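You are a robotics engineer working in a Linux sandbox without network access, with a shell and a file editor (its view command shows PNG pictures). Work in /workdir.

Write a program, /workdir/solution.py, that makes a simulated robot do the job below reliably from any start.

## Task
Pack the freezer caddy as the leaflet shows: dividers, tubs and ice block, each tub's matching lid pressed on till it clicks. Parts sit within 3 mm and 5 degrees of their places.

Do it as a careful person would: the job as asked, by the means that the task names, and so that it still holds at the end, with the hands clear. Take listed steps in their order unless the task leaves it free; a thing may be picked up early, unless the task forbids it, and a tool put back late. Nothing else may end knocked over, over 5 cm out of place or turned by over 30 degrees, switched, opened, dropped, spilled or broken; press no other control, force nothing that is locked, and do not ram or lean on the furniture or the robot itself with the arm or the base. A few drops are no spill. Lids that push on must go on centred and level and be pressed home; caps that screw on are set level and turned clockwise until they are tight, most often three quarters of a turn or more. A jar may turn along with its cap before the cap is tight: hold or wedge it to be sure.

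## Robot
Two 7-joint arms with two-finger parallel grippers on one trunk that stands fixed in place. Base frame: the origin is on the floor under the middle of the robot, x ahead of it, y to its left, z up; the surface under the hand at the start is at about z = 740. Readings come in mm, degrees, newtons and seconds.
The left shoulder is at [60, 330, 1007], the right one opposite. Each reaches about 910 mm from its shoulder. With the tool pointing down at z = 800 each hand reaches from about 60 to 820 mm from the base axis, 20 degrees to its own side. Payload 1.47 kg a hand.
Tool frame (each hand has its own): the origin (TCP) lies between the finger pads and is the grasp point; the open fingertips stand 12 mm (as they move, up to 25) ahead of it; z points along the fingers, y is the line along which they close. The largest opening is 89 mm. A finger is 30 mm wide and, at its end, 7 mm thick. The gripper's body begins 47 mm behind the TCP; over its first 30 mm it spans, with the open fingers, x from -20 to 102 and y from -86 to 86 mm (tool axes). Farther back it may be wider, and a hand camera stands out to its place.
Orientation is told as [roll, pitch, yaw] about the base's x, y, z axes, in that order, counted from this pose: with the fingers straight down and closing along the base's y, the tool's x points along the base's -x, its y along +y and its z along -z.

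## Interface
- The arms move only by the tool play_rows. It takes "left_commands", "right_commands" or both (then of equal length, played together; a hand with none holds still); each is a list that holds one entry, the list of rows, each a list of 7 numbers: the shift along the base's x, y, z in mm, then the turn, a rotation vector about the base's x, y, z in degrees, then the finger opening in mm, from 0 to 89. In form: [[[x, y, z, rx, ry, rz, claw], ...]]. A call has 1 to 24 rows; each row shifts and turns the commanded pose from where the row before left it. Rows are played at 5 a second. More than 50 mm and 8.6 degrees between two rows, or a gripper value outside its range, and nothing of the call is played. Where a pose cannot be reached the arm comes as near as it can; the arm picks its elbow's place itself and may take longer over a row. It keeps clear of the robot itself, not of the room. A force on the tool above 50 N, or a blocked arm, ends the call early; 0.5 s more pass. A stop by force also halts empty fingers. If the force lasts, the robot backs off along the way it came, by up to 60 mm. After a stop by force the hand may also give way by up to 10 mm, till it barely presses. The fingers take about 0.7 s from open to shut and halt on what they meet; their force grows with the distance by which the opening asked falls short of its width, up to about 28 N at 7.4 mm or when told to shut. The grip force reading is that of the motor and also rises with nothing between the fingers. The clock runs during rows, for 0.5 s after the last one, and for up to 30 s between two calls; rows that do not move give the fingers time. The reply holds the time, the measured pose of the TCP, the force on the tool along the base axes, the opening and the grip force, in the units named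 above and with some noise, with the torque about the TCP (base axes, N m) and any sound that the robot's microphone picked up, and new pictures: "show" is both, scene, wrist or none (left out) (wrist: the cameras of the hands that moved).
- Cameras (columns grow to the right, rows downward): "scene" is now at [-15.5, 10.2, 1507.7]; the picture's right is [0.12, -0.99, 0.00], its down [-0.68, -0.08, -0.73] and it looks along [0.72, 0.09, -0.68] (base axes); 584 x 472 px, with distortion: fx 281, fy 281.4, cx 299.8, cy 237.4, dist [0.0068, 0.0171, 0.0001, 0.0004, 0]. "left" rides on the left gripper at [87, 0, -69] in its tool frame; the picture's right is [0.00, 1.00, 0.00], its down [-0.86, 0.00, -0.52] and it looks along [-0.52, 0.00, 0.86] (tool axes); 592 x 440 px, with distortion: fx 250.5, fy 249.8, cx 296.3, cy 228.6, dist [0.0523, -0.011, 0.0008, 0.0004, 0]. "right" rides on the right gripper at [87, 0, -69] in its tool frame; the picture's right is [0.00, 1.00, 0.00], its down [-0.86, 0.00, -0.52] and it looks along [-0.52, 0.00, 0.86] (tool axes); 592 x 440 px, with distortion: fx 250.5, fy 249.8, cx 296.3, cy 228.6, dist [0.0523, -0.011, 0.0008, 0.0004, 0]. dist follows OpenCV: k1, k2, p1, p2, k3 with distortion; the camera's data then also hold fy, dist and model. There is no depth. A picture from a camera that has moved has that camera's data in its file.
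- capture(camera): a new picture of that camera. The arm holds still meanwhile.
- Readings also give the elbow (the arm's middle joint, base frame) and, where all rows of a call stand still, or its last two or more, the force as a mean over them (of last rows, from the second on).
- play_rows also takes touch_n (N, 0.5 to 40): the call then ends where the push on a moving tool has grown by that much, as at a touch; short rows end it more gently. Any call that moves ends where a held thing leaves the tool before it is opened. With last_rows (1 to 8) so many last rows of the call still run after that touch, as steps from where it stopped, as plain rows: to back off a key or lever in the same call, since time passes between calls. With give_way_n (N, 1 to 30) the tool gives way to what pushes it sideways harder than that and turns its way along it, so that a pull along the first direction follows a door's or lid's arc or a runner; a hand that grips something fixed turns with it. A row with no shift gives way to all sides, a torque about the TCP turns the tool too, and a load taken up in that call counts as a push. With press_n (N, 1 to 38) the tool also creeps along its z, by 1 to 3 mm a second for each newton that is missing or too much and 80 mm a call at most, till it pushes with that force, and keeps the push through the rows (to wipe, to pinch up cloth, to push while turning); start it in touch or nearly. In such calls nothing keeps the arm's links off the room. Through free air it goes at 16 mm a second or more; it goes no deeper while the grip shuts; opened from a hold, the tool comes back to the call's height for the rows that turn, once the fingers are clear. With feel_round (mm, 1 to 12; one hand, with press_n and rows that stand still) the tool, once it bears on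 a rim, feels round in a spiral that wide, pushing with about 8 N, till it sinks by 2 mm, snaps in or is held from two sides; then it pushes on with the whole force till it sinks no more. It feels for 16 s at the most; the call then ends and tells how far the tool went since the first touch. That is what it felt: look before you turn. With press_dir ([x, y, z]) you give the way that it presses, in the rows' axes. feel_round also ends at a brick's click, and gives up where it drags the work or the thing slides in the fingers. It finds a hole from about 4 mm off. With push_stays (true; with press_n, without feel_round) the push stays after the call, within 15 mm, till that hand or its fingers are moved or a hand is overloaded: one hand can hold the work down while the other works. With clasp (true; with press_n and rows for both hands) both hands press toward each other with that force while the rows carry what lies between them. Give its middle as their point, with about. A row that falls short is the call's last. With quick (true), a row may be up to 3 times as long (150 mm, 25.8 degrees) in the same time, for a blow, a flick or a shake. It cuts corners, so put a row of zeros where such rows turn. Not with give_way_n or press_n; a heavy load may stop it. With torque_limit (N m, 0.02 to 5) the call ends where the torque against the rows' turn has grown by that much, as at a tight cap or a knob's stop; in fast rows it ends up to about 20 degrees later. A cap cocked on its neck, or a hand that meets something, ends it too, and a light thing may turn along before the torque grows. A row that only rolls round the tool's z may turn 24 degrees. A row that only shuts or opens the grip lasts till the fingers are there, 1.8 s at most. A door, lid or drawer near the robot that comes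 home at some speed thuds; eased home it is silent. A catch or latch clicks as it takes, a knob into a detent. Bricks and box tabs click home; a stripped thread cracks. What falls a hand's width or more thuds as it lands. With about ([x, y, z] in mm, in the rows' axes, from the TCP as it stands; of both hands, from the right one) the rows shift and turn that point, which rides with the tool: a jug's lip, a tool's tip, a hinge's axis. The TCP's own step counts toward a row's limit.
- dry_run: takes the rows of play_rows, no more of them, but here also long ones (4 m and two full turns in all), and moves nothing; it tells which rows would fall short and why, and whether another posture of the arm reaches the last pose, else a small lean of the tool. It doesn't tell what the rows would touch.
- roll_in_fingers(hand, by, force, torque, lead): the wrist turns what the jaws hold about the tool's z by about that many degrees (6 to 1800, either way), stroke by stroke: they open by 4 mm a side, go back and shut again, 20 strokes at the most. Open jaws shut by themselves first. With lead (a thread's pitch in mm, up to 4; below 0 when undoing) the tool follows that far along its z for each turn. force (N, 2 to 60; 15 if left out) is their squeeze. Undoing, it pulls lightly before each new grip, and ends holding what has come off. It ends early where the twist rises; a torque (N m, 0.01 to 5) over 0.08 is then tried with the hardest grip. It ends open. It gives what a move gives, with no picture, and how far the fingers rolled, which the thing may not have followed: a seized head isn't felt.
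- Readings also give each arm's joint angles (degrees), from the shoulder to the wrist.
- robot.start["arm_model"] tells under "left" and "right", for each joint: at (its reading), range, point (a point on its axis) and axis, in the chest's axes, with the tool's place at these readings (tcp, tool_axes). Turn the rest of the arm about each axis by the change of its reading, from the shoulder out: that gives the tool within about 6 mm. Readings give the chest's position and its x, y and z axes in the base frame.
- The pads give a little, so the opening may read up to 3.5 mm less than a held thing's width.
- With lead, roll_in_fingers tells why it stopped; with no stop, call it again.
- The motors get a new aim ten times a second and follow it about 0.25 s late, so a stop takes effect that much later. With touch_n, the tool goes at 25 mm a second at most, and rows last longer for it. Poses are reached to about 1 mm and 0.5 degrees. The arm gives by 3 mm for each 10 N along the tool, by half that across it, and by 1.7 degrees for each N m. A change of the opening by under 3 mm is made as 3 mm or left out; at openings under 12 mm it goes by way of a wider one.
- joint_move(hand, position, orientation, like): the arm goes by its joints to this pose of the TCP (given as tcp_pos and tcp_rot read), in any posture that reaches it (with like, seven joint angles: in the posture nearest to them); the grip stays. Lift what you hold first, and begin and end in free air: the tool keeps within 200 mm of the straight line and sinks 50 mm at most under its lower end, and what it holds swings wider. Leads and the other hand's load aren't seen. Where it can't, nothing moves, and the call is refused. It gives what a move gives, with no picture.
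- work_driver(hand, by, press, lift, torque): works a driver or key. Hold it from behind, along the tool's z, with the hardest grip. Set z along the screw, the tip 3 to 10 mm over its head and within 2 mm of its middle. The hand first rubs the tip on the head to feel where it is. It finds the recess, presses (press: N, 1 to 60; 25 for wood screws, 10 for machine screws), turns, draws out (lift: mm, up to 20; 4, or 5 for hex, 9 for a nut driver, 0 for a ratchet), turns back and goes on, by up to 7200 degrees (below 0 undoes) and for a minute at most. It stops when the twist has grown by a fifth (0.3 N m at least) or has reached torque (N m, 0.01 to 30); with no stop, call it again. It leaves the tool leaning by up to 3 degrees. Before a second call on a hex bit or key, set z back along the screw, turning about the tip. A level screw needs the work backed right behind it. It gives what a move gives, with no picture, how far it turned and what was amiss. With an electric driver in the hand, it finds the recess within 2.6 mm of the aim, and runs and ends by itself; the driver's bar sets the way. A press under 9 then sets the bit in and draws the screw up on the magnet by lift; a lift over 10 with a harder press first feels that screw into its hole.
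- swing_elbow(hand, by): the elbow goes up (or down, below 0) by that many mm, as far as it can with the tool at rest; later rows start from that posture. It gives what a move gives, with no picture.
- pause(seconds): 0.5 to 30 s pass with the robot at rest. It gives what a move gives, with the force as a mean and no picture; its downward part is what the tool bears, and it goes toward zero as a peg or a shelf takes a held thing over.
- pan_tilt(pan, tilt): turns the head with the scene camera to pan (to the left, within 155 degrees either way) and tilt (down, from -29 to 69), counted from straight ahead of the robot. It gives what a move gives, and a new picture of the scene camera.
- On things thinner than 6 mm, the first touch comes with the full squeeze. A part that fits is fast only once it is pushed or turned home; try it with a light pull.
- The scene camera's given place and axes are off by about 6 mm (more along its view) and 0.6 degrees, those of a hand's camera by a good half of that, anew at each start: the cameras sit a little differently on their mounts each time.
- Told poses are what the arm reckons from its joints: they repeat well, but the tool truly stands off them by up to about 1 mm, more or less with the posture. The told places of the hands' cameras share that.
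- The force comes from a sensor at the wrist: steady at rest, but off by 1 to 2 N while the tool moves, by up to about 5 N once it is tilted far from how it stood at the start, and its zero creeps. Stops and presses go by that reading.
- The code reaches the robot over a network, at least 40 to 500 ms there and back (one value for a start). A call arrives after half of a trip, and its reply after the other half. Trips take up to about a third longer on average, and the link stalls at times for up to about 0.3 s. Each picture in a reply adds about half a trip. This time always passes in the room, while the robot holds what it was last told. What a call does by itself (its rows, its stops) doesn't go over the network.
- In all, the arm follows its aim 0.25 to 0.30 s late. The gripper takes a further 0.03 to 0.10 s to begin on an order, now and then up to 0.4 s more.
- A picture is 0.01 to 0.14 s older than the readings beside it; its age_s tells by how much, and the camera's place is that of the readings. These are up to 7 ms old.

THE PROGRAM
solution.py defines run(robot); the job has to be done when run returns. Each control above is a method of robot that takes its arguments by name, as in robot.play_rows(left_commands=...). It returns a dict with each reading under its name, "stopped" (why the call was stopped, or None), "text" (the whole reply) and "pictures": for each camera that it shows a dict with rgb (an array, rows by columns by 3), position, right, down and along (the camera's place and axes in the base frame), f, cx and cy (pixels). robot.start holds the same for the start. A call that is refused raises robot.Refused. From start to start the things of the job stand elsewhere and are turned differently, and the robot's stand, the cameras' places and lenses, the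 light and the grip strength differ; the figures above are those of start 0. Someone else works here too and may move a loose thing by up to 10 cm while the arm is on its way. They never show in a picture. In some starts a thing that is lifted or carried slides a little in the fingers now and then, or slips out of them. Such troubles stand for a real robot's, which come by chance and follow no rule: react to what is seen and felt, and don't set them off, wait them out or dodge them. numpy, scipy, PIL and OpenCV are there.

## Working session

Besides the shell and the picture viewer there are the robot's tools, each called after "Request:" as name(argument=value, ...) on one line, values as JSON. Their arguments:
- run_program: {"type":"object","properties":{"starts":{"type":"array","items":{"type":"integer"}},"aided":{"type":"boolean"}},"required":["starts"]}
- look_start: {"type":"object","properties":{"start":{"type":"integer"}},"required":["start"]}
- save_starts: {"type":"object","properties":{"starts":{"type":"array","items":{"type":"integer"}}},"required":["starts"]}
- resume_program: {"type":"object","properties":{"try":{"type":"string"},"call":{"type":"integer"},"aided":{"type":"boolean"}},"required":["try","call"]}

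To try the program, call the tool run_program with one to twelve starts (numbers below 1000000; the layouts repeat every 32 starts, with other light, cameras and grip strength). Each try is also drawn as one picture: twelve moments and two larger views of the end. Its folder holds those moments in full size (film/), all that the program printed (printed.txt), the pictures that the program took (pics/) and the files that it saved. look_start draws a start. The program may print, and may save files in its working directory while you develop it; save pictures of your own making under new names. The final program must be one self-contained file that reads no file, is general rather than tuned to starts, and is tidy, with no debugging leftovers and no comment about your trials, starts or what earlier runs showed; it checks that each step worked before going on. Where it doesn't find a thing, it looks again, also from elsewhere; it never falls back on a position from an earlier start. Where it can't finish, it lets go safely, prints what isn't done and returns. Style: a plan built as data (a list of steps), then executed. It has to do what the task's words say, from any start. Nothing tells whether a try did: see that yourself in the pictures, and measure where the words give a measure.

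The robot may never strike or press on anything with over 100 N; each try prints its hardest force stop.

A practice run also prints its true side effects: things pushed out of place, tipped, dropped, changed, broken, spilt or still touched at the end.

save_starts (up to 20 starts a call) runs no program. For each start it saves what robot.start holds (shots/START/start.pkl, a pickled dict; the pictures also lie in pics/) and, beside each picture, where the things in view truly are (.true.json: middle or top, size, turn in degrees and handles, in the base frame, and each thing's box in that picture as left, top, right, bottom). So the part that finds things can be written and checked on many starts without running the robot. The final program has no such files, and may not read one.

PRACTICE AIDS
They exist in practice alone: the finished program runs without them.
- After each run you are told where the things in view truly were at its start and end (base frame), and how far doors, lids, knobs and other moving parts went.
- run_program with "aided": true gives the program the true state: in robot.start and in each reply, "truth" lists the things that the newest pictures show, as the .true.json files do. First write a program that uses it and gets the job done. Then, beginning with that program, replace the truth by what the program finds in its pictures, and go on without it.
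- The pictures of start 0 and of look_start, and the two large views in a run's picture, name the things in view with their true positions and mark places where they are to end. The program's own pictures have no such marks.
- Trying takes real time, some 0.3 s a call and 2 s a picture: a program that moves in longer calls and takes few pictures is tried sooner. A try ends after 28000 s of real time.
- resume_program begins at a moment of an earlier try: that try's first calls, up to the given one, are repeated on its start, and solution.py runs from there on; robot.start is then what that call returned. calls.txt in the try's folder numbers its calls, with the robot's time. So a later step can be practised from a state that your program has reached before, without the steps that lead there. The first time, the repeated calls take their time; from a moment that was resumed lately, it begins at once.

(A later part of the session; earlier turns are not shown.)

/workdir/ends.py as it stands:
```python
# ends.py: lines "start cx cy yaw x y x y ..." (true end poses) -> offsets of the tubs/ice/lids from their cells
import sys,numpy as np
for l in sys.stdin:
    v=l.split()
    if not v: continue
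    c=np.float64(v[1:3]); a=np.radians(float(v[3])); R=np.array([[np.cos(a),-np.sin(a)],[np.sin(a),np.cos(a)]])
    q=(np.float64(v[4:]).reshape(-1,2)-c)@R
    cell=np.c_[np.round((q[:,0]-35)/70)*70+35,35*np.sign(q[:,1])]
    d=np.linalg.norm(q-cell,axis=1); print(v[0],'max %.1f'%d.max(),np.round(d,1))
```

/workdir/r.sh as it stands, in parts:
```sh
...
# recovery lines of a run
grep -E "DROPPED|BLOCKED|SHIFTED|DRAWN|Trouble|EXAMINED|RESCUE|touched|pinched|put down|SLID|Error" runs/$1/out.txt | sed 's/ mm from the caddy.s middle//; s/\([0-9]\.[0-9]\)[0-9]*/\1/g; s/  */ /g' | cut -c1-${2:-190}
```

```bash
cd /workdir && python3 ends.py <<'E'
83 525 12 173 493 50 424 61 565 44 556 -27 416 -11 484 -18 632 34 625 -36
64 586 61 -89 624 27 621 166 623 -45 550 165 551 94 551 25 554 -43 620 95
51 524 13 172 494 53 424 62 562 42 553 -26 415 -8 484 -17 632 33 623 -36
121 544 -57 -93 576 -95 581 -23 585 44 507 -90 510 -20 513 49 573 -165 503 -160
E
grep -H "Trouble\|SHIFTED\|DRAWN\|RESCUE" runs/032*/out.txt | sed 's/runs.032_//; s/.out.txt//; s/ mm from the caddy.s middle//; s/array//g' | cut -c1-170; for s in 83 64 51 121; do echo == $s; grep -A9 CLEARING runs/032_start$s/out.txt | grep "CLEARING\|take\|gripped\|weighs\|Trouble" | cut -c1-100 | tr -s ' '; done
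```

```text
83 max 2.1 [1.8 1.8 1.8 0.5 1.2 2.1 1.5 0.5]
64 max 2.4 [2.4 1.9 1.6 0.9 1.5 0.7 2.  1.7]
51 max 1.7 [0.5 0.9 1.7 1.  1.  0.5 0.9 0.3]
121 max 2.1 [1.7 0.9 2.1 0.2 0.9 1.7 1.4 0.6]
start51:[150] Trouble with the short divider at 70, 0: the right arm was stopped in row 5 (right hand): the held thing left the tool; the commanded pose is now the measur
start51:[177]    RESCUE short divider right [-24.26 -17.76  18.  ] 36 10 [ 0.78 15.64  0.  ] -79.6515500307328 [39.   0.  41.8] 10 1.6
start51:[363] Trouble with the red lid at 35, 35: the right fingers shut to 48 mm instead of 60 mm
start51:[390]    RESCUE red lid right [-0.   -0.   25.88] 60 1.2 [0. 0. 0.] -150.00503147097683
start51:[618] Trouble with the ice block at 105, -35: the fingers met something beside the ice block
start51:[646]    RESCUE ice block left [-0.    0.   57.86] 56 10 [-0.  0.  0.] -145.3270984026754
start51:[652] Trouble with the ice block at 105, -35: the left arm was stopped in row 5 (left hand): the held thing left the tool; the commanded pose is now the measured 
start51:[681]    RESCUE ice block left [-0.    0.   57.86] 56 10 [ 0. -0.  0.] 157.40686765372064
start51:[703] Trouble with the ice block at 105, -35: the ice block is not where it was
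start64:[378] Trouble with the spinach tub at -35, -35: the left arm was stopped in row 5 (left hand): the held thing left the tool; the commanded pose is now the measure
== 83
[289] CLEARING [-20.78 -12. 0. ]
[289] take right cost 0.3 at [ 755.74 -229.89 744. ] tilt [0. 5. 0.] -169.99999999999997
[295] gripped 59.2 28.3 [ 0. 0. -0.2] [-0.36 -0.27 -0.21]
[300] take right cost 0.3 at [ 735.78 -241.77 744. ] tilt [0. 0. 0.] 180.0
[306] gripped 59.6 27.9 [0.3 0.8 0.3] [-0.21 0.36 0.12]
[307] weighs 0.4
[435] CLEARING [ 16.97 -16.97 0. ]
[435] take right cost 0.0 at [ 534.56 -223.4 744. ] tilt [0. 0. 0.] -165.00000000000003
[441] gripped 59.2 28.3 [0.4 0.3 0.1] [0.13 0.07 0.62]
[446] take right cost 0.9 at [ 553.1 -240.02 744. ] tilt [0. 0. 0.] -140.0
[452] gripped 59.6 27.8 [-0.2 0.7 0.3] [ 0.45 -0.57 0.22]
[453] weighs 0.5
== 64
[470] CLEARING [12. 20.78 0. ]
[470] take right cost 0.0 at [ 549.59 -357.5 744. ] tilt [0. 0. 0.] 174.99999999999997
[476] gripped 59.6 28.3 [0.1 0.6 0.9] [-0.42 0.28 0.12]
[481] take right cost 0.7 at [ 562. -336.03 744. ] tilt [0. 0. 0.] 129.99999999999997
[487] gripped 60.1 27.8 [-0.1 1.1 -0.3] [-0.03 0.27 0.32]
[488] weighs 0.3
== 51
[356] CLEARING [-20.78 -12. 0. ]
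[356] take right cost 0.3 at [ 754.89 -229.37 744. ] tilt [0. 5. 0.] -169.99999999999997
[363] Trouble with the red lid at 35, 35 mm from the caddy's middle: the right fingers shut to 48 mm
[549] CLEARING [ 20.78 -12. 0. ]
[549] take right cost 0.0 at [ 533.24 -222.05 744. ] tilt [0. 0. 0.] -165.00000000000003
[555] gripped 59.3 27.7 [-0.1 -0.1 0.6] [-0.57 -0.15 0.02]
[560] take right cost 0.5 at [ 557.04 -235.12 744. ] tilt [0. 0. 0.] -135.00000000000003
[566] gripped 58.7 27.7 [0.1 0.1 0.6] [0.2 0.29 0.32]
[567] weighs 0.1
== 121
[267] CLEARING [-20.78 -12. 0. ]
[267] take right cost 0.1 at [ 721.03 -301.57 744. ] tilt [0. 0. 0.] 165.0
[273] gripped 58.5 26.7 [-0.2 0.2 1.1] [ 0.47 -0.32 0.22]
[278] take right cost 2.2 at [ 700.76 -313.3 744. ] tilt [ 0. 25. 0.] 130.0
[284] gripped 60.0 27.9 [0. 0.5 0.3] [-0.31 0.24 0.25]
[285] weighs 0.1
[305] CLEARING [12. 20.78 0. ]
[305] take right cost 0.0 at [ 492.28 -487.12 744. ] tilt [0. 0. 0.] 160.0
[311] gripped 59.2 28.1 [0.2 0.5 1.1] [0.33 0.16 0.42]
[316] take right cost 1.5 at [ 505.16 -466.34 744. ] tilt [ 0. 10. 0.] -140.0
[322] gripped 60.0 28.0 [-0.5 0.5 0.3] [ 0.18 0.4 -0.37]
[323] weighs 0.1
```

```bash
cd /workdir && ls && wc -l src/*.py
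```

```text
L.py
base0.py
build.py
cal0.py
dev.py
div.pkl
drops.pkl
elbow.py
ends.py
ev.py
ex.py
exp1.py
exp10.py
exp11.py
exp12.py
exp2.py
exp3.py
exp4.py
exp5.py
exp6.py
exp7.py
exp8.py
exp9.py
fit_divider.pkl
fit_ice.pkl
fit_lid.pkl
fit_tub.pkl
fix0.pkl
hook.py
kin.py
m1.py
m10.py
m11.py
m12.py
m13.py
m14.py
m15.py
m16.py
m17.py
m18.py
m19.py
m2.py
m20.py
m21.py
m22.py
m23.py
m24.py
m25.py
m26.py
m27.py
m28.py
m29.py
m3.py
m30.py
m31.py
m32.py
m33.py
m34.py
m35.py
m36.py
m37.py
m38.py
m39.py
m4.py
m40.py
m41.py
m42.py
m43.pkl
m43.py
m44.py
m45.py
m46.py
m47.py
m48.py
m49.py
m4a.txt
m4b.txt
m5.py
m50.py
m51.py
m52.py
m6.py
m7.py
m7b.py
m7c.py
m8.py
m9.py
moved.py
pics
prog.py
r.sh
runs
s.sh
shots
slides.py
solution.py
src
src_v1
src_v2
src_v3
src_v4
src_v5
src_v6
st.py
start0
sub.py
t1.py
t1.txt
t2.py
t3.py
t4.py
tools.py
unused.py
view
vis0.py
  138 src/a_geometry.py
  301 src/b_vision.py
  162 src/c_things.py
  154 src/c_ways.py
  246 src/d_arm.py
  119 src/e_grips.py
  153 src/e_pinches.py
  596 src/f_packer.py
   44 src/g_plan.py
   65 src/shim.py
 1978 total
```

```bash
cd /workdir && ls runs | tail -30; cat moved.py; cat ends.py
```

```text
029_start66
029_start67
030_start57
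030_start68
030_start69
030_start70
030_start71
030_start72
030_start73
030_start74
030_start75
030_start76
030_start77
030_start78
031_start69
031_start79
031_start80
031_start81
031_start82
031_start83
031_start84
031_start85
031_start86
031_start87
031_start88
031_start89
032_start121
032_start51
032_start64
032_start83
# overlay of the table early (cyan) and at the end (red): colour fringes show trays / rack / leaflet that moved
import sys,glob,cv2,numpy as np
from dev import tile,save
ims=[]
for b in sys.argv[2:]:
  for d in sorted(glob.glob(f'runs/{b}*')):
    fs=sorted(glob.glob(d+'/film/*.png')); g=[cv2.imread(f,0) for f in fs]
    a=np.uint8(np.median(g[:3],0)); z=g[-1]
    m=(z<np.percentile(z[100:270,190:450],15)); 
    im=np.dstack([z,a,a])[70:270,160:480].copy(); im=cv2.resize(im,None,fx=float(sys.argv[1]),fy=float(sys.argv[1]),interpolation=cv2.INTER_CUBIC)
    cv2.putText(im,d.split('start')[1],(3,18),0,0.6,(255,255,0),2); ims.append(im)
save('a',tile(ims,6 if len(ims)>12 else 4))
# ends.py: lines "start cx cy yaw x y x y ..." (true end poses) -> offsets of the tubs/ice/lids from their cells
import sys,numpy as np
for l in sys.stdin:
    v=l.split()
    if not v: continue
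    c=np.float64(v[1:3]); a=np.radians(float(v[3])); R=np.array([[np.cos(a),-np.sin(a)],[np.sin(a),np.cos(a)]])
    q=(np.float64(v[4:]).reshape(-1,2)-c)@R
    cell=np.c_[np.round((q[:,0]-35)/70)*70+35,35*np.sign(q[:,1])]
    d=np.linalg.norm(q-cell,axis=1); print(v[0],'max %.1f'%d.max(),np.round(d,1))
```

```bash
cd /workdir && cat src/a_geometry.py src/c_things.py src/d_arm.py
```

```text
"""Packs the freezer caddy as its leaflet shows: dividers, tubs, lids and ice block.

Lengths are in mm, angles in degrees and forces in N.
"""
import itertools
from collections import Counter
from contextlib import suppress
from dataclasses import dataclass, replace
from functools import cached_property, lru_cache

import cv2
import numpy as np
from scipy.optimize import least_squares, minimize
from scipy.spatial import cKDTree
from scipy.spatial.transform import Rotation

# ---------------------------------------------------------------- geometry

X, Y, Z = np.eye(3)
NOTHING = np.zeros((0, 3))
FINGERS_DOWN = np.diag([-1.0, 1.0, -1.0])
CAMERA_IN_TOOL = np.array([87.0, 0.0, -69.0])
CAMERA_TILT = 31.0              # tilt of the tool at which its camera looks straight down
TABLE = 740.0
FLOOR = TABLE + 4.0             # inside the trays, the rack and the caddy
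CLEAR = TABLE + 78.0            # above everything that stands on the table
HIGH = TABLE + 145.0            # also above what may have fallen onto the caddy


class Trouble(Exception):
    """A step did not go as it should."""


class FellShort(Trouble):
    """An arm did not get to the pose that it was sent to."""


def turn(vector):
    """The matrix of a rotation vector."""
    return cv2.Rodrigues(np.radians(np.asarray(vector, float)))[0]


def turn_vector(matrix):
    return Rotation.from_matrix(matrix).as_rotvec(degrees=True)


def unit(v):
    return v / np.maximum(np.linalg.norm(v, axis=-1, keepdims=True), 1e-9)


def wrap(angle, period=360.0):
    return (angle + period / 2) % period - period / 2


def heading(v):
    return float(np.degrees(np.arctan2(v[1], v[0])))


def lean(direction):
    """The angle between a direction and straight up."""
    return float(np.degrees(np.arccos(np.clip(direction[2], -1, 1))))


def flat_distance(a, b):
    return float(np.hypot(a[0] - b[0], a[1] - b[1]))


class Pose:
    """A frame: its origin p and its axes, the columns of R."""

    def __init__(self, p=(0, 0, 0), R=np.eye(3)):
        self.p, self.R = np.array(p, float), np.array(R, float)

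    def __matmul__(self, other):
        return Pose(self.world(other.p), self.R @ other.R)

    def inverse(self):
        return Pose(-self.p @ self.R, self.R.T)

    def world(self, points):
        return np.asarray(points, float) @ self.R.T + self.p

    def local(self, points):
        return (np.asarray(points, float) - self.p) @ self.R

    def shifted(self, by):
        return Pose(self.p + by, self.R)

    def nudged(self, x):
        """Shifted by x[:3] and turned by x[3:], both in its own axes."""
        return self @ Pose(x[:3], turn(x[3:]))

    @property
    def yaw(self):
        return heading(self.R[:, 0])


def upright(p, yaw=0.0):
    return Pose(p, turn(Z * yaw))


def tool_axes(yaw, tilt=0.0):
    """Fingers down, turned by yaw, with the camera's side raised by tilt."""
    return turn(Z * yaw) @ turn(Y * tilt) @ FINGERS_DOWN


def camera_over(point, yaw, tilt=CAMERA_TILT):
    """The tool pose that brings the hand's camera to this point."""
    R = tool_axes(yaw, tilt)
    return Pose(point - R @ CAMERA_IN_TOOL, R)


def fingertip(gap):
    """How far the fingertips stand ahead of the TCP; they ride on 55 mm links."""
    return float(np.sqrt(55.0 ** 2 - (gap / 2 - 9.0) ** 2) - 29.75)


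def corners(xs, ys, zs):
    return np.array(list(itertools.product(xs, ys, zs)), float)


def circle(radius, z=0.0, count=24):
    a = np.arange(count) * 2 * np.pi / count
    return np.c_[radius * np.cos(a), radius * np.sin(a), np.full(count, float(z))]


def circles(*radii):
    return np.concatenate([circle(radius) for radius in radii])


def gripper_hulls(gap):
    """Convex pieces of the gripper, in the tool frame."""
    tip, half = fingertip(gap), gap / 2
    finger = [corners((-15, 15), (half, half + 7), (tip, tip - 39)),
              corners((-9, 9), (half, half + 13), (tip - 7, tip - 40)),
              np.r_[corners((-15, 15), (half + 3, half + 18), (tip - 37,)),
                    corners((-15, 15), (14, half + 48), (tip - 72,))]]
    return finger + [hull * (1, -1, 1) for hull in finger] + [corners((-24, 24), (-50, 50), (-43, -80))]


# ---------------------------------------------------------------- things

@dataclass(eq=False)
class Kind:
    """A sort of thing. Its origin is the middle of its foot, and its length lies along x."""
    name: str
    size: tuple
    corner: float = 0.0         # the radius of its corners, seen from above
    period: float = 180.0       # the turn after which it looks the same; 0 if it is round
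    wall: float = 0.0           # the thickness of its wall, if it is open above
    colour: str = "white"
    levels: tuple = ()          # heights at which its colour fills its outline
    shape: tuple = ()
    weight: float = 0.4

    def distance(self, points):
        """How far points in its frame lie outside it, seen from above."""
        q = np.abs(points[..., :2]) - np.array(self.size[:2]) / 2 + self.corner
        outside = np.linalg.norm(np.maximum(q, 0), axis=-1) + np.minimum(q.max(-1), 0) - self.corner
        return np.maximum(outside, -outside - self.wall) if self.wall else outside

    def hull(self):
        length, width, height = self.size
        if self.period:
            return corners((-length / 2, length / 2), (-width / 2, width / 2), (0, height))
        return np.r_[circle(length / 2), circle(length / 2, height)]


@dataclass(eq=False)
class Thing:
    kind: Kind
    pose: Pose

    def hull(self):
        return self.pose.world(self.kind.hull())

    def distance(self, points):
        """How far points lie outside it."""
        local, half = self.pose.local(points), self.kind.size[2] / 2
        return np.maximum(self.kind.distance(local), np.abs(local[..., 2] - half) - half)

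    @property
    def middle(self):
        return self.pose.world(Z * self.kind.size[2] / 2)

    @property
    def standing(self):
        """Whether it stands upright on the table or on a floor, as it did at first."""
        return lean(self.pose.R[:, 2]) < 0.1 and self.pose.p[2] < FLOOR + 0.1


def divider(name, length, notches=()):
    """A plate on edge. Its ends and the dark notches in its top edge tell where it lies lengthwise."""
    ends = [(-length / 2, -1), (length / 2, 1)] + [(x - 3.5 * side, side) for x in notches for side in (-1, 1)]
    marks = [((x, y, 36), Y, side * X, 0 * Z) for x, side in ends for y in (-0.9, -0.3, 0.3, 0.9)]
    return Kind(name, (length, 4, 36), colour="teal", levels=(13, 23, 33),
                shape=(box_edges((length, 4, 36), 0.3, "teal", 4, 5, top_only=True),
                       Edges(*np.array(marks).transpose(1, 0, 2), 0, "teal")))


def rim_edges():
    """Both edges of the caddy's rim, which is brighter than what lies beside it."""
    outer, inner = (box_edges((288 - less, 148 - less, 36), 0, "white", 4, 5, top_only=True) for less in (0, 8))
    outer.top = inner.top = np.zeros(3)
    inner.side = -inner.side
    return outer, inner


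def food_edges(colour):
    """The food in a tub shows its colour where it is seen through the tub's mouth."""
    (r0, z0), (r1, z1) = (25.8, 44.5), (26.4, 56.0)
    return ring_edges(r0, [(z0, 0)], 0, colour, (r1, z1)), ring_edges(r1, [(z1, 0)], 0, colour, (r0, z0))


FOODS = {"tomato": "red", "broth": "yellow", "spinach": "green"}
TUBS = {food: Kind(f"{food} tub", (54, 54, 56), 27, 0, colour=colour, levels=(44.5,), weight=1.1,
                   shape=food_edges(colour)) for food, colour in FOODS.items()}
LIDS = {food: Kind(f"{colour} lid", (60, 60, 12), 30, 0, colour=colour, levels=(12,),
                   shape=(ring_edges(29.5, [(12, 1), (0, -1)], 1.5, colour),)) for food, colour in FOODS.items()}
LONG, SHORT = DIVIDERS = divider("long divider", 279, (-70, 0, 70)), divider("short divider", 139)
CLOSED = {food: Kind(f"closed {food} tub", (60, 60, 60), 30, 0, colour=colour, levels=(60,),
                     shape=(ring_edges(29.5, [(60, 1), (48, -1)], 1.5, colour),)) for food, colour in FOODS.items()}
ICE = Kind("ice block", (56, 56, 65), 7, 90, colour="blue", levels=(54,), weight=1.9,
           shape=(box_edges((56, 56, 56), 7, "blue", 3, 9, top_only=True), box_edges((56, 56, 56), 7, "blue", 6, 9)))
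CADDY = Kind("caddy", (288, 148, 36), wall=4, shape=rim_edges())
TRAY = Kind("tray", (296, 276, 11), 14, wall=12)        # with 4 mm to spare on either side of its rim
PARTS = [LONG, SHORT, ICE, *TUBS.values(), *LIDS.values()]


def refit(views, thing, within, hiding=(), rise=1):
    """Fits a thing that stands level within so many mm of where it is thought to be."""
    kind = thing.kind
    freedom = (within, within, rise, 0, 0, 100 * within / kind.size[0] if kind.period else 0)
    return fit_outline(views, kind.shape, thing.pose, freedom, (1.5 * within, 3, 1.5), hiding)


def laid_out(views, images, heights, reach=520):
    """A grid over the table, and on it each view's image: its least over the heights, masked where unseen."""
    grid, layers = Grid((600, np.mean([view.camera.p[1] for view in views])), (340, reach), 2.0), []
    for view, image in zip(views, images):
        layer, seen = zip(*[grid.lay(view, image, z) for z in heights])
        layers.append(np.ma.array(np.min(layer, 0), mask=~np.all(seen, 0)))
    return grid, np.ma.stack(layers)


def blobs(grid, mask, z):
    """The pose, length and width of each patch of the mask."""
    for contour in cv2.findContours(np.uint8(mask), cv2.RETR_EXTERNAL, cv2.CHAIN_APPROX_NONE)[0]:
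        middle, sides, yaw = cv2.minAreaRect(contour)
        yield (upright(grid.point(*middle, z), yaw + 90 * (sides[1] > sides[0])),
               grid.step * (np.sort(sides)[::-1] + 1))


def best_match(grid, layer, kind):
    """The pose on the table in which the kind's outline stands out most in the layer, and by how much."""
    offsets, matches = Grid((0, 0), 2 * (np.hypot(*kind.size[:2]) // 4) + 12, grid.step).xy, []
    for yaw in np.arange(0, 180, 2.0):
        apart = kind.distance(offsets @ turn(Z * yaw)[:2, :2])
        within, beside = np.clip(0.5 - apart / 2, 0, 1) * (apart > -8), np.abs(apart - 7) < 2
        weights = within / within.sum() - beside / beside.sum()
        _, score, _, place = cv2.minMaxLoc(cv2.filter2D(np.float32(layer), -1, weights, borderType=cv2.BORDER_CONSTANT))
        matches.append((upright(grid.point(*place, TABLE), yaw), score))
    return max(matches, key=lambda match: match[1])


def find_caddy(views):
    """Searches the table for the bright line of the caddy's rim."""
    grid, layers = laid_out(views, [view.bright_lines() for view in views], [TABLE + CADDY.size[2]])
    return refit(views, Thing(CADDY, best_match(grid, layers.mean(0).filled(0), CADDY)[0]), 4)


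def find_parts(views):
    """The parts that two views or more agree on, by their colour, size and height; each with how well it fits."""
    found = []
    for kind in PARTS:
        filled = [cv2.morphologyEx(view.coloured(kind.colour) * (1 - view.wood), cv2.MORPH_CLOSE, np.ones((5, 5)))
                  for view in views]
        grid, layers = laid_out(views, filled, FLOOR + np.array(kind.levels))
        masks = [layer.filled(0) > 0.4 for layer in (layers.min(0), *layers)]
        for guess, size in [blob for mask in masks for blob in blobs(grid, mask, FLOOR)]:
            known = any(thing.kind is kind and thing.distance(guess.p) < 4 for _, thing in found)
            if np.all(np.abs(size - kind.size[:2]) < 14) and not known:
                fit = refit(views, Thing(kind, guess), 4)
                if fit.support > 0.7 and fit.witnesses > 1 and abs(fit.pose.p[2] - FLOOR) < 8:
                    found.append((fit.support, Thing(kind, upright([*fit.pose.p[:2], FLOOR], fit.pose.yaw))))
    return found


def find_trays(views):
    """The two dark trays, whose rims are in the fingers' way."""
    shades = [np.percentile(view.channel("white"), 75) - view.channel("white") for view in views]
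    grid, layers = laid_out(views, shades, [FLOOR + 5], reach=740)
    dark, outline = np.clip(np.ma.median(layers, 0).filled(0), 0, 120), Kind("outline", (284, 264), 10)
    trays = []
    for _ in range(2):
        pose, contrast = best_match(grid, dark, outline)
        print("   tray", pose.p, pose.yaw, "%.0f" % contrast) #DBG
        trays += [Thing(TRAY, pose)] * (contrast > 20)
        dark *= outline.distance((grid.xy - pose.p[:2]) @ pose.R[:2, :2]) > 10
    return trays


# ---------------------------------------------------------------- arms

OPEN = 89.0
WRIST = 247.0                   # behind the TCP
WRIST_ASIDE = 76.0              # from the tool's axis
UPPER_ARM, FOREARM = 297.7, 351.2
FOREARM_KINK = 12.75            # between the forearm's axis and the line from the elbow to the wrist
LONGEST_STRETCH = 641.0         # from the shoulder to the wrist, with the elbow a little bent
SHOULDER_ROLL, WRIST_ROLL = 2, 4
HOME = np.array([370.0, 380.0, 1000.0])         # of the left hand
HOME_POSTURE = [5.0, -34.0, -10.0, 141.0, -6.0, 72.0, -48.0]


def swing_and_yaw(R):
    """Splits the tool's axes into a lean from the vertical (a rotation vector) and a yaw that follows it."""
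    axis = np.cross(-Z, R[:, 2])
    swing = unit(axis) * np.degrees(np.arctan2(np.linalg.norm(axis), -R[2, 2]))
    yaw = heading((turn(-swing) @ R @ FINGERS_DOWN)[:, 0])
    return turn(-Z * yaw) @ swing, yaw


class Arm:
    """One arm with its gripper and camera. Keeps track of the commanded pose."""

    def __init__(self, body, side):
        self.body, self.side = body, side
        self.sign = 1 if side == "left" else -1
        model = body.reading["arm_model"][side]
        self.shoulder = np.array(model["point"][0]) + body.reading["chest position"]
        self.aim, self.claw = self.pose, OPEN
        self.mount, self.white, self.calibrated = np.zeros(6), np.ones(3), False

    def read(self, name):
        return self.body.reading[f"{self.side}_{name}"]

    @property
    def pose(self):
        R = Rotation.from_euler("xyz", self.read("tcp_rot"), degrees=True).as_matrix()
        return Pose(self.read("tcp_pos"), R @ FINGERS_DOWN)

    @property
    def gap(self):
        return self.read("finger_gap")

    @property
    def force(self):
        return np.array(self.read("ft_force"))

    def stretch(self, pose):
        """The least distance from the shoulder at which the wrist can lie for this tool pose."""
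        x, y, z = pose.local(self.shoulder)
        return float(np.hypot(np.hypot(x, y) - WRIST_ASIDE, z + WRIST))

    def forearm(self, pose):
        """The direction of the forearm in the tool's frame, with the elbow up."""
        direction = -pose.local(self.shoulder)
        for _ in range(2):
            line = pose.world([*-WRIST_ASIDE * unit(direction[:2]), -WRIST]) - self.shoulder
            length, level = np.sqrt(line @ line), unit(line * (1, 1, 0))
            at_wrist = np.arccos(min((length ** 2 + FOREARM ** 2 - UPPER_ARM ** 2) / (2 * length * FOREARM), 1))
            slope = np.arcsin(line[2] / length) - at_wrist - np.radians(FOREARM_KINK)
            direction = (np.cos(slope) * level + np.sin(slope) * Z) @ pose.R
        return direction

    def twist(self, pose):
        """How far the last joint is from the middle of its range, counted like a yaw."""
        return heading(self.forearm(pose))

    def strain(self, pose):
        """Near 0 for an easy pose, and 1 at a limit.

        The limits are the reach, the last joint's range, a straight wrist and the other hand in its home pose.
        """
        forearm = self.forearm(pose)
        twist, apart = abs(heading(forearm)), flat_distance(pose.world(-Z * 120), HOME * (1, -self.sign, 1))
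        excess = ((self.stretch(pose) - LONGEST_STRETCH + 25) / 25, (twist - 90) / 50, (30 - lean(forearm)) / 18,
                  (300 - apart) / 70)
        return twist / 900 + sum(max(0.0, part) ** 3 for part in excess)

    def within_reach(self, pose):
        """The pose, drawn toward the shoulder as far as need be."""
        inward = unit((self.shoulder - pose.p) * (1, 1, 0))
        return pose.shifted(1.1 * max(0.0, self.stretch(pose) - LONGEST_STRETCH) * inward)

    def path(self, start, twist, goal, step, pivot):
        """Poses from start to goal, with pivot (tool frame) on a straight line and the wrist not wound up."""
        (swing0, yaw0), (swing1, yaw1) = swing_and_yaw(start.R), swing_and_yaw(goal.R)
        a, b = start.world(pivot), goal.world(pivot)
        spin = wrap(yaw1 - yaw0)
        ahead = twist + spin - wrap(heading(goal.p - self.shoulder) - heading(start.p - self.shoulder))
        spin += 360 * round((self.twist(goal) - ahead) / 360) if abs(ahead) > 150 else 0
        angle = np.hypot(spin, np.linalg.norm(swing1 - swing0))
        length = np.linalg.norm(b - a) + np.radians(angle) * np.linalg.norm(pivot)
        count = int(np.ceil(max(length / step, angle / 8.0, 1e-6)))
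        weights = np.r_[0.4, np.ones(count), 0.4] if step > 10 and count > 1 else np.ones(count)
        poses = []
        for t in np.cumsum(weights) / weights.sum():
            R = turn(Z * (yaw0 + t * spin)) @ turn(swing0 + t * (swing1 - swing0)) @ FINGERS_DOWN
            pose = Pose(a + t * (b - a) - R @ pivot, R)
            poses.append(self.within_reach(pose) if abs(spin) > 20 else pose)
        return poses

    def play(self, poses, **options):
        """Plays rows through the poses. Gives the reason for a stop, or None."""
        for first in range(0, len(poses), 24):
            part = poses[first:first + 24]
            rows = [[*(b.p - a.p).tolist(), *turn_vector(b.R @ a.R.T).tolist(), float(self.claw)]
                    for a, b in zip([self.aim] + part, part)]
            reply = self.body.call("play_rows", **{f"{self.side}_commands": [rows]}, **options)
            self.aim = self.pose if reply["stopped"] else part[-1]
            if reply["stopped"]:
                return reply["stopped"]
        return None

    def move(self, *goals, step=45.0, pivot=np.zeros(3), touch=None):
        """Goes through the goals. With touch, tells whether it stopped on something; else it has to arrive."""
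        poses, start = [], self.aim
        twist = self.sign * self.read("joint angles")[6]
        for goal in goals:
            poses += self.path(start, twist, goal, step, pivot)
            start, twist = goal, self.twist(goal)
        stopped = self.play(poses + [start], **({"touch_n": touch} if touch else {}))
        if stopped:
            if touch and "force" in stopped:
                return True
            raise Trouble(f"the {self.side} arm was {stopped}")
        here = self.pose
        shift, angle = here.p - start.p, turn_vector(here.R @ start.R.T)
        if np.linalg.norm(shift) > 6 or np.linalg.norm(angle) > 2.5:
            self.aim = here
            raise FellShort(f"the {self.side} arm fell short by {np.linalg.norm(shift):.0f} mm "
                            f"and {np.linalg.norm(angle):.0f} degrees")
        if not touch:
            self.aim = Pose(start.p + 0.4 * shift, turn(0.4 * angle) @ start.R)
        if not touch and step > 20 and len(poses) > 5:
            self.raise_elbow()
        return False

    def raise_elbow(self):
        """The elbow creeps sideways as the arm works, toward the wall or the head. This swings it back up."""
        across = unit(np.cross(Z, self.pose.world(-WRIST * Z) - self.shoulder))
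        if abs((self.read("elbow") - self.shoulder) @ across) > 90:
            before = self.read("elbow"), self.pose.p #DBG
            self.body.call("swing_elbow", hand=self.side, by=150)
            print("   elbow", self.side, before[0], self.read("elbow"), self.pose.p - before[1], self.body.reading["stopped"]) #DBG

    def turned_over(self, joint):
        """Whether that joint has swung round, so that it and its neighbours near the ends of their ranges."""
        return abs(self.read("joint angles")[joint]) > 100

    def way_up(self, held=NOTHING):
        """Poses that lead straight up, and on till the hand is clear of whatever may have fallen."""
        return lifted(self.aim, held), self.within_reach(lifted(self.aim, held, HIGH))

    def go_home(self):
        """Goes up and out of the other arm's way, and turns back the shoulder and the wrist."""
        home = Pose(HOME * (1, self.sign, 1), tool_axes(135 * self.sign))
        with suppress(FellShort):
            if np.linalg.norm(self.pose.p - home.p) > 10:
                self.move(*self.way_up(), *[] if self.turned_over(WRIST_ROLL) else [home])
        if np.linalg.norm(self.pose.p - home.p) > 10 or self.turned_over(SHOULDER_ROLL) or self.turned_over(WRIST_ROLL):
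            before = self.read("joint angles") #DBG
            self.body.call("joint_move", hand=self.side, position=home.p.tolist(), orientation=[0, 0, 135 * self.sign],
                           like=HOME_POSTURE)
            self.aim = home
            print("   unwound", self.side, before, self.read("joint angles"), self.pose.p) #DBG

    def press(self, force, sink):
        """Pushes down till something clicks, the force is reached or the tool has sunk so far; then eases off.

        The arm's joints give under the push, so each step steers the tool back over the spot.
        """
        start, rest = self.pose, self.force[2]
        for _ in range(20):
            here = self.pose
            if self.body.clicked or self.force[2] - rest > force or start.p[2] - here.p[2] > sink:
                break
            goal = Pose(self.aim.p + (start.p - here.p) * (1, 1, 0) - 2.5 * Z, start.R @ here.R.T @ self.aim.R)
            if self.play([goal]):
                break
        print("   pressed", _, self.pose.p - start.p, self.force) #DBG
        self.move(Pose([*start.p[:2], self.pose.p[2]], start.R), step=5)

    def set_claw(self, opening):
        self.claw = opening
        self.play([self.aim] * 2)

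    @property
    def holding(self):
        return self.gap > self.claw + 2

    def shut_on(self, width, less, more):
        """Grips something of that width, or so much less or more, or else opens again."""
        opening = self.claw
        self.set_claw(max(0.0, width - less - 9))
        gap = self.gap
        if not self.holding or not -less <= gap - width <= more:
            self.set_claw(opening)
            raise Trouble(f"the {self.side} fingers shut to {gap:.0f} mm instead of {width:.0f} mm")

    def look(self):
        picture = self.body.call("capture", camera=self.side)["pictures"][self.side]
        return View(picture, self.pose, self.gap, self.mount, self.white)

    def calibrate(self):
        """Finds the camera's mount and colour cast from views of the bare table before the robot."""
        stations = [(0, 0, 160, 45, 0), (0, 0, 100, 135, 0), (0, 0, 160, 225, 0), (0, 0, 100, 305, 0),
                    (0, 0, 100, 225, 0), (0, 0, 130, 180, 25), (0, 170, 160, 135, 0), (0, 0, 160, 135, 0),
                    (0, -150, 160, 135, 0), (-30, 0, 130, 110, -22), (0, -30, 100, 45, 0)]
        for x, y in ((390, 200), (340, 110)):
            views = []
            for dx, dy, height, yaw, tilt in stations:
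                self.move(Pose((x + dx, self.sign * (y + dy), TABLE + height), tool_axes(self.sign * yaw, tilt)))
                views.append(self.look())
            mount = find_mount(views)
            if mount is not None:
                pixels = np.concatenate([view.rgb[view.free > 0][::20] for view in views])
                grey = pixels[(np.ptp(pixels, axis=1) < 0.3 * pixels.max(1)) & (pixels.max(1) > 80)]
                self.mount, self.white = mount, np.median(grey / grey.mean(1, keepdims=True), 0)
                self.calibrated = True
                return
        raise Trouble(f"the {self.side} camera could not be calibrated")


class Body:
    """The robot, with its newest readings and what it has heard."""

    def __init__(self, robot):
        self.robot, self.reading = robot, dict(robot.start)
        self.clicked = False
        self.left, self.right = Arm(self, "left"), Arm(self, "right")

    def call(self, control, **arguments):
        try:
            reply = getattr(self.robot, control)(**arguments)
        except self.robot.Refused as refusal:
            raise Trouble(f"{control} was refused: {refusal}")
        self.reading.update(reply)
        self.clicked |= any(line.startswith("heard") and ("snap" in line or "click" in line)
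                            for line in reply["text"].splitlines())
        return reply

    def other(self, arm):
        return self.right if arm is self.left else self.left
```

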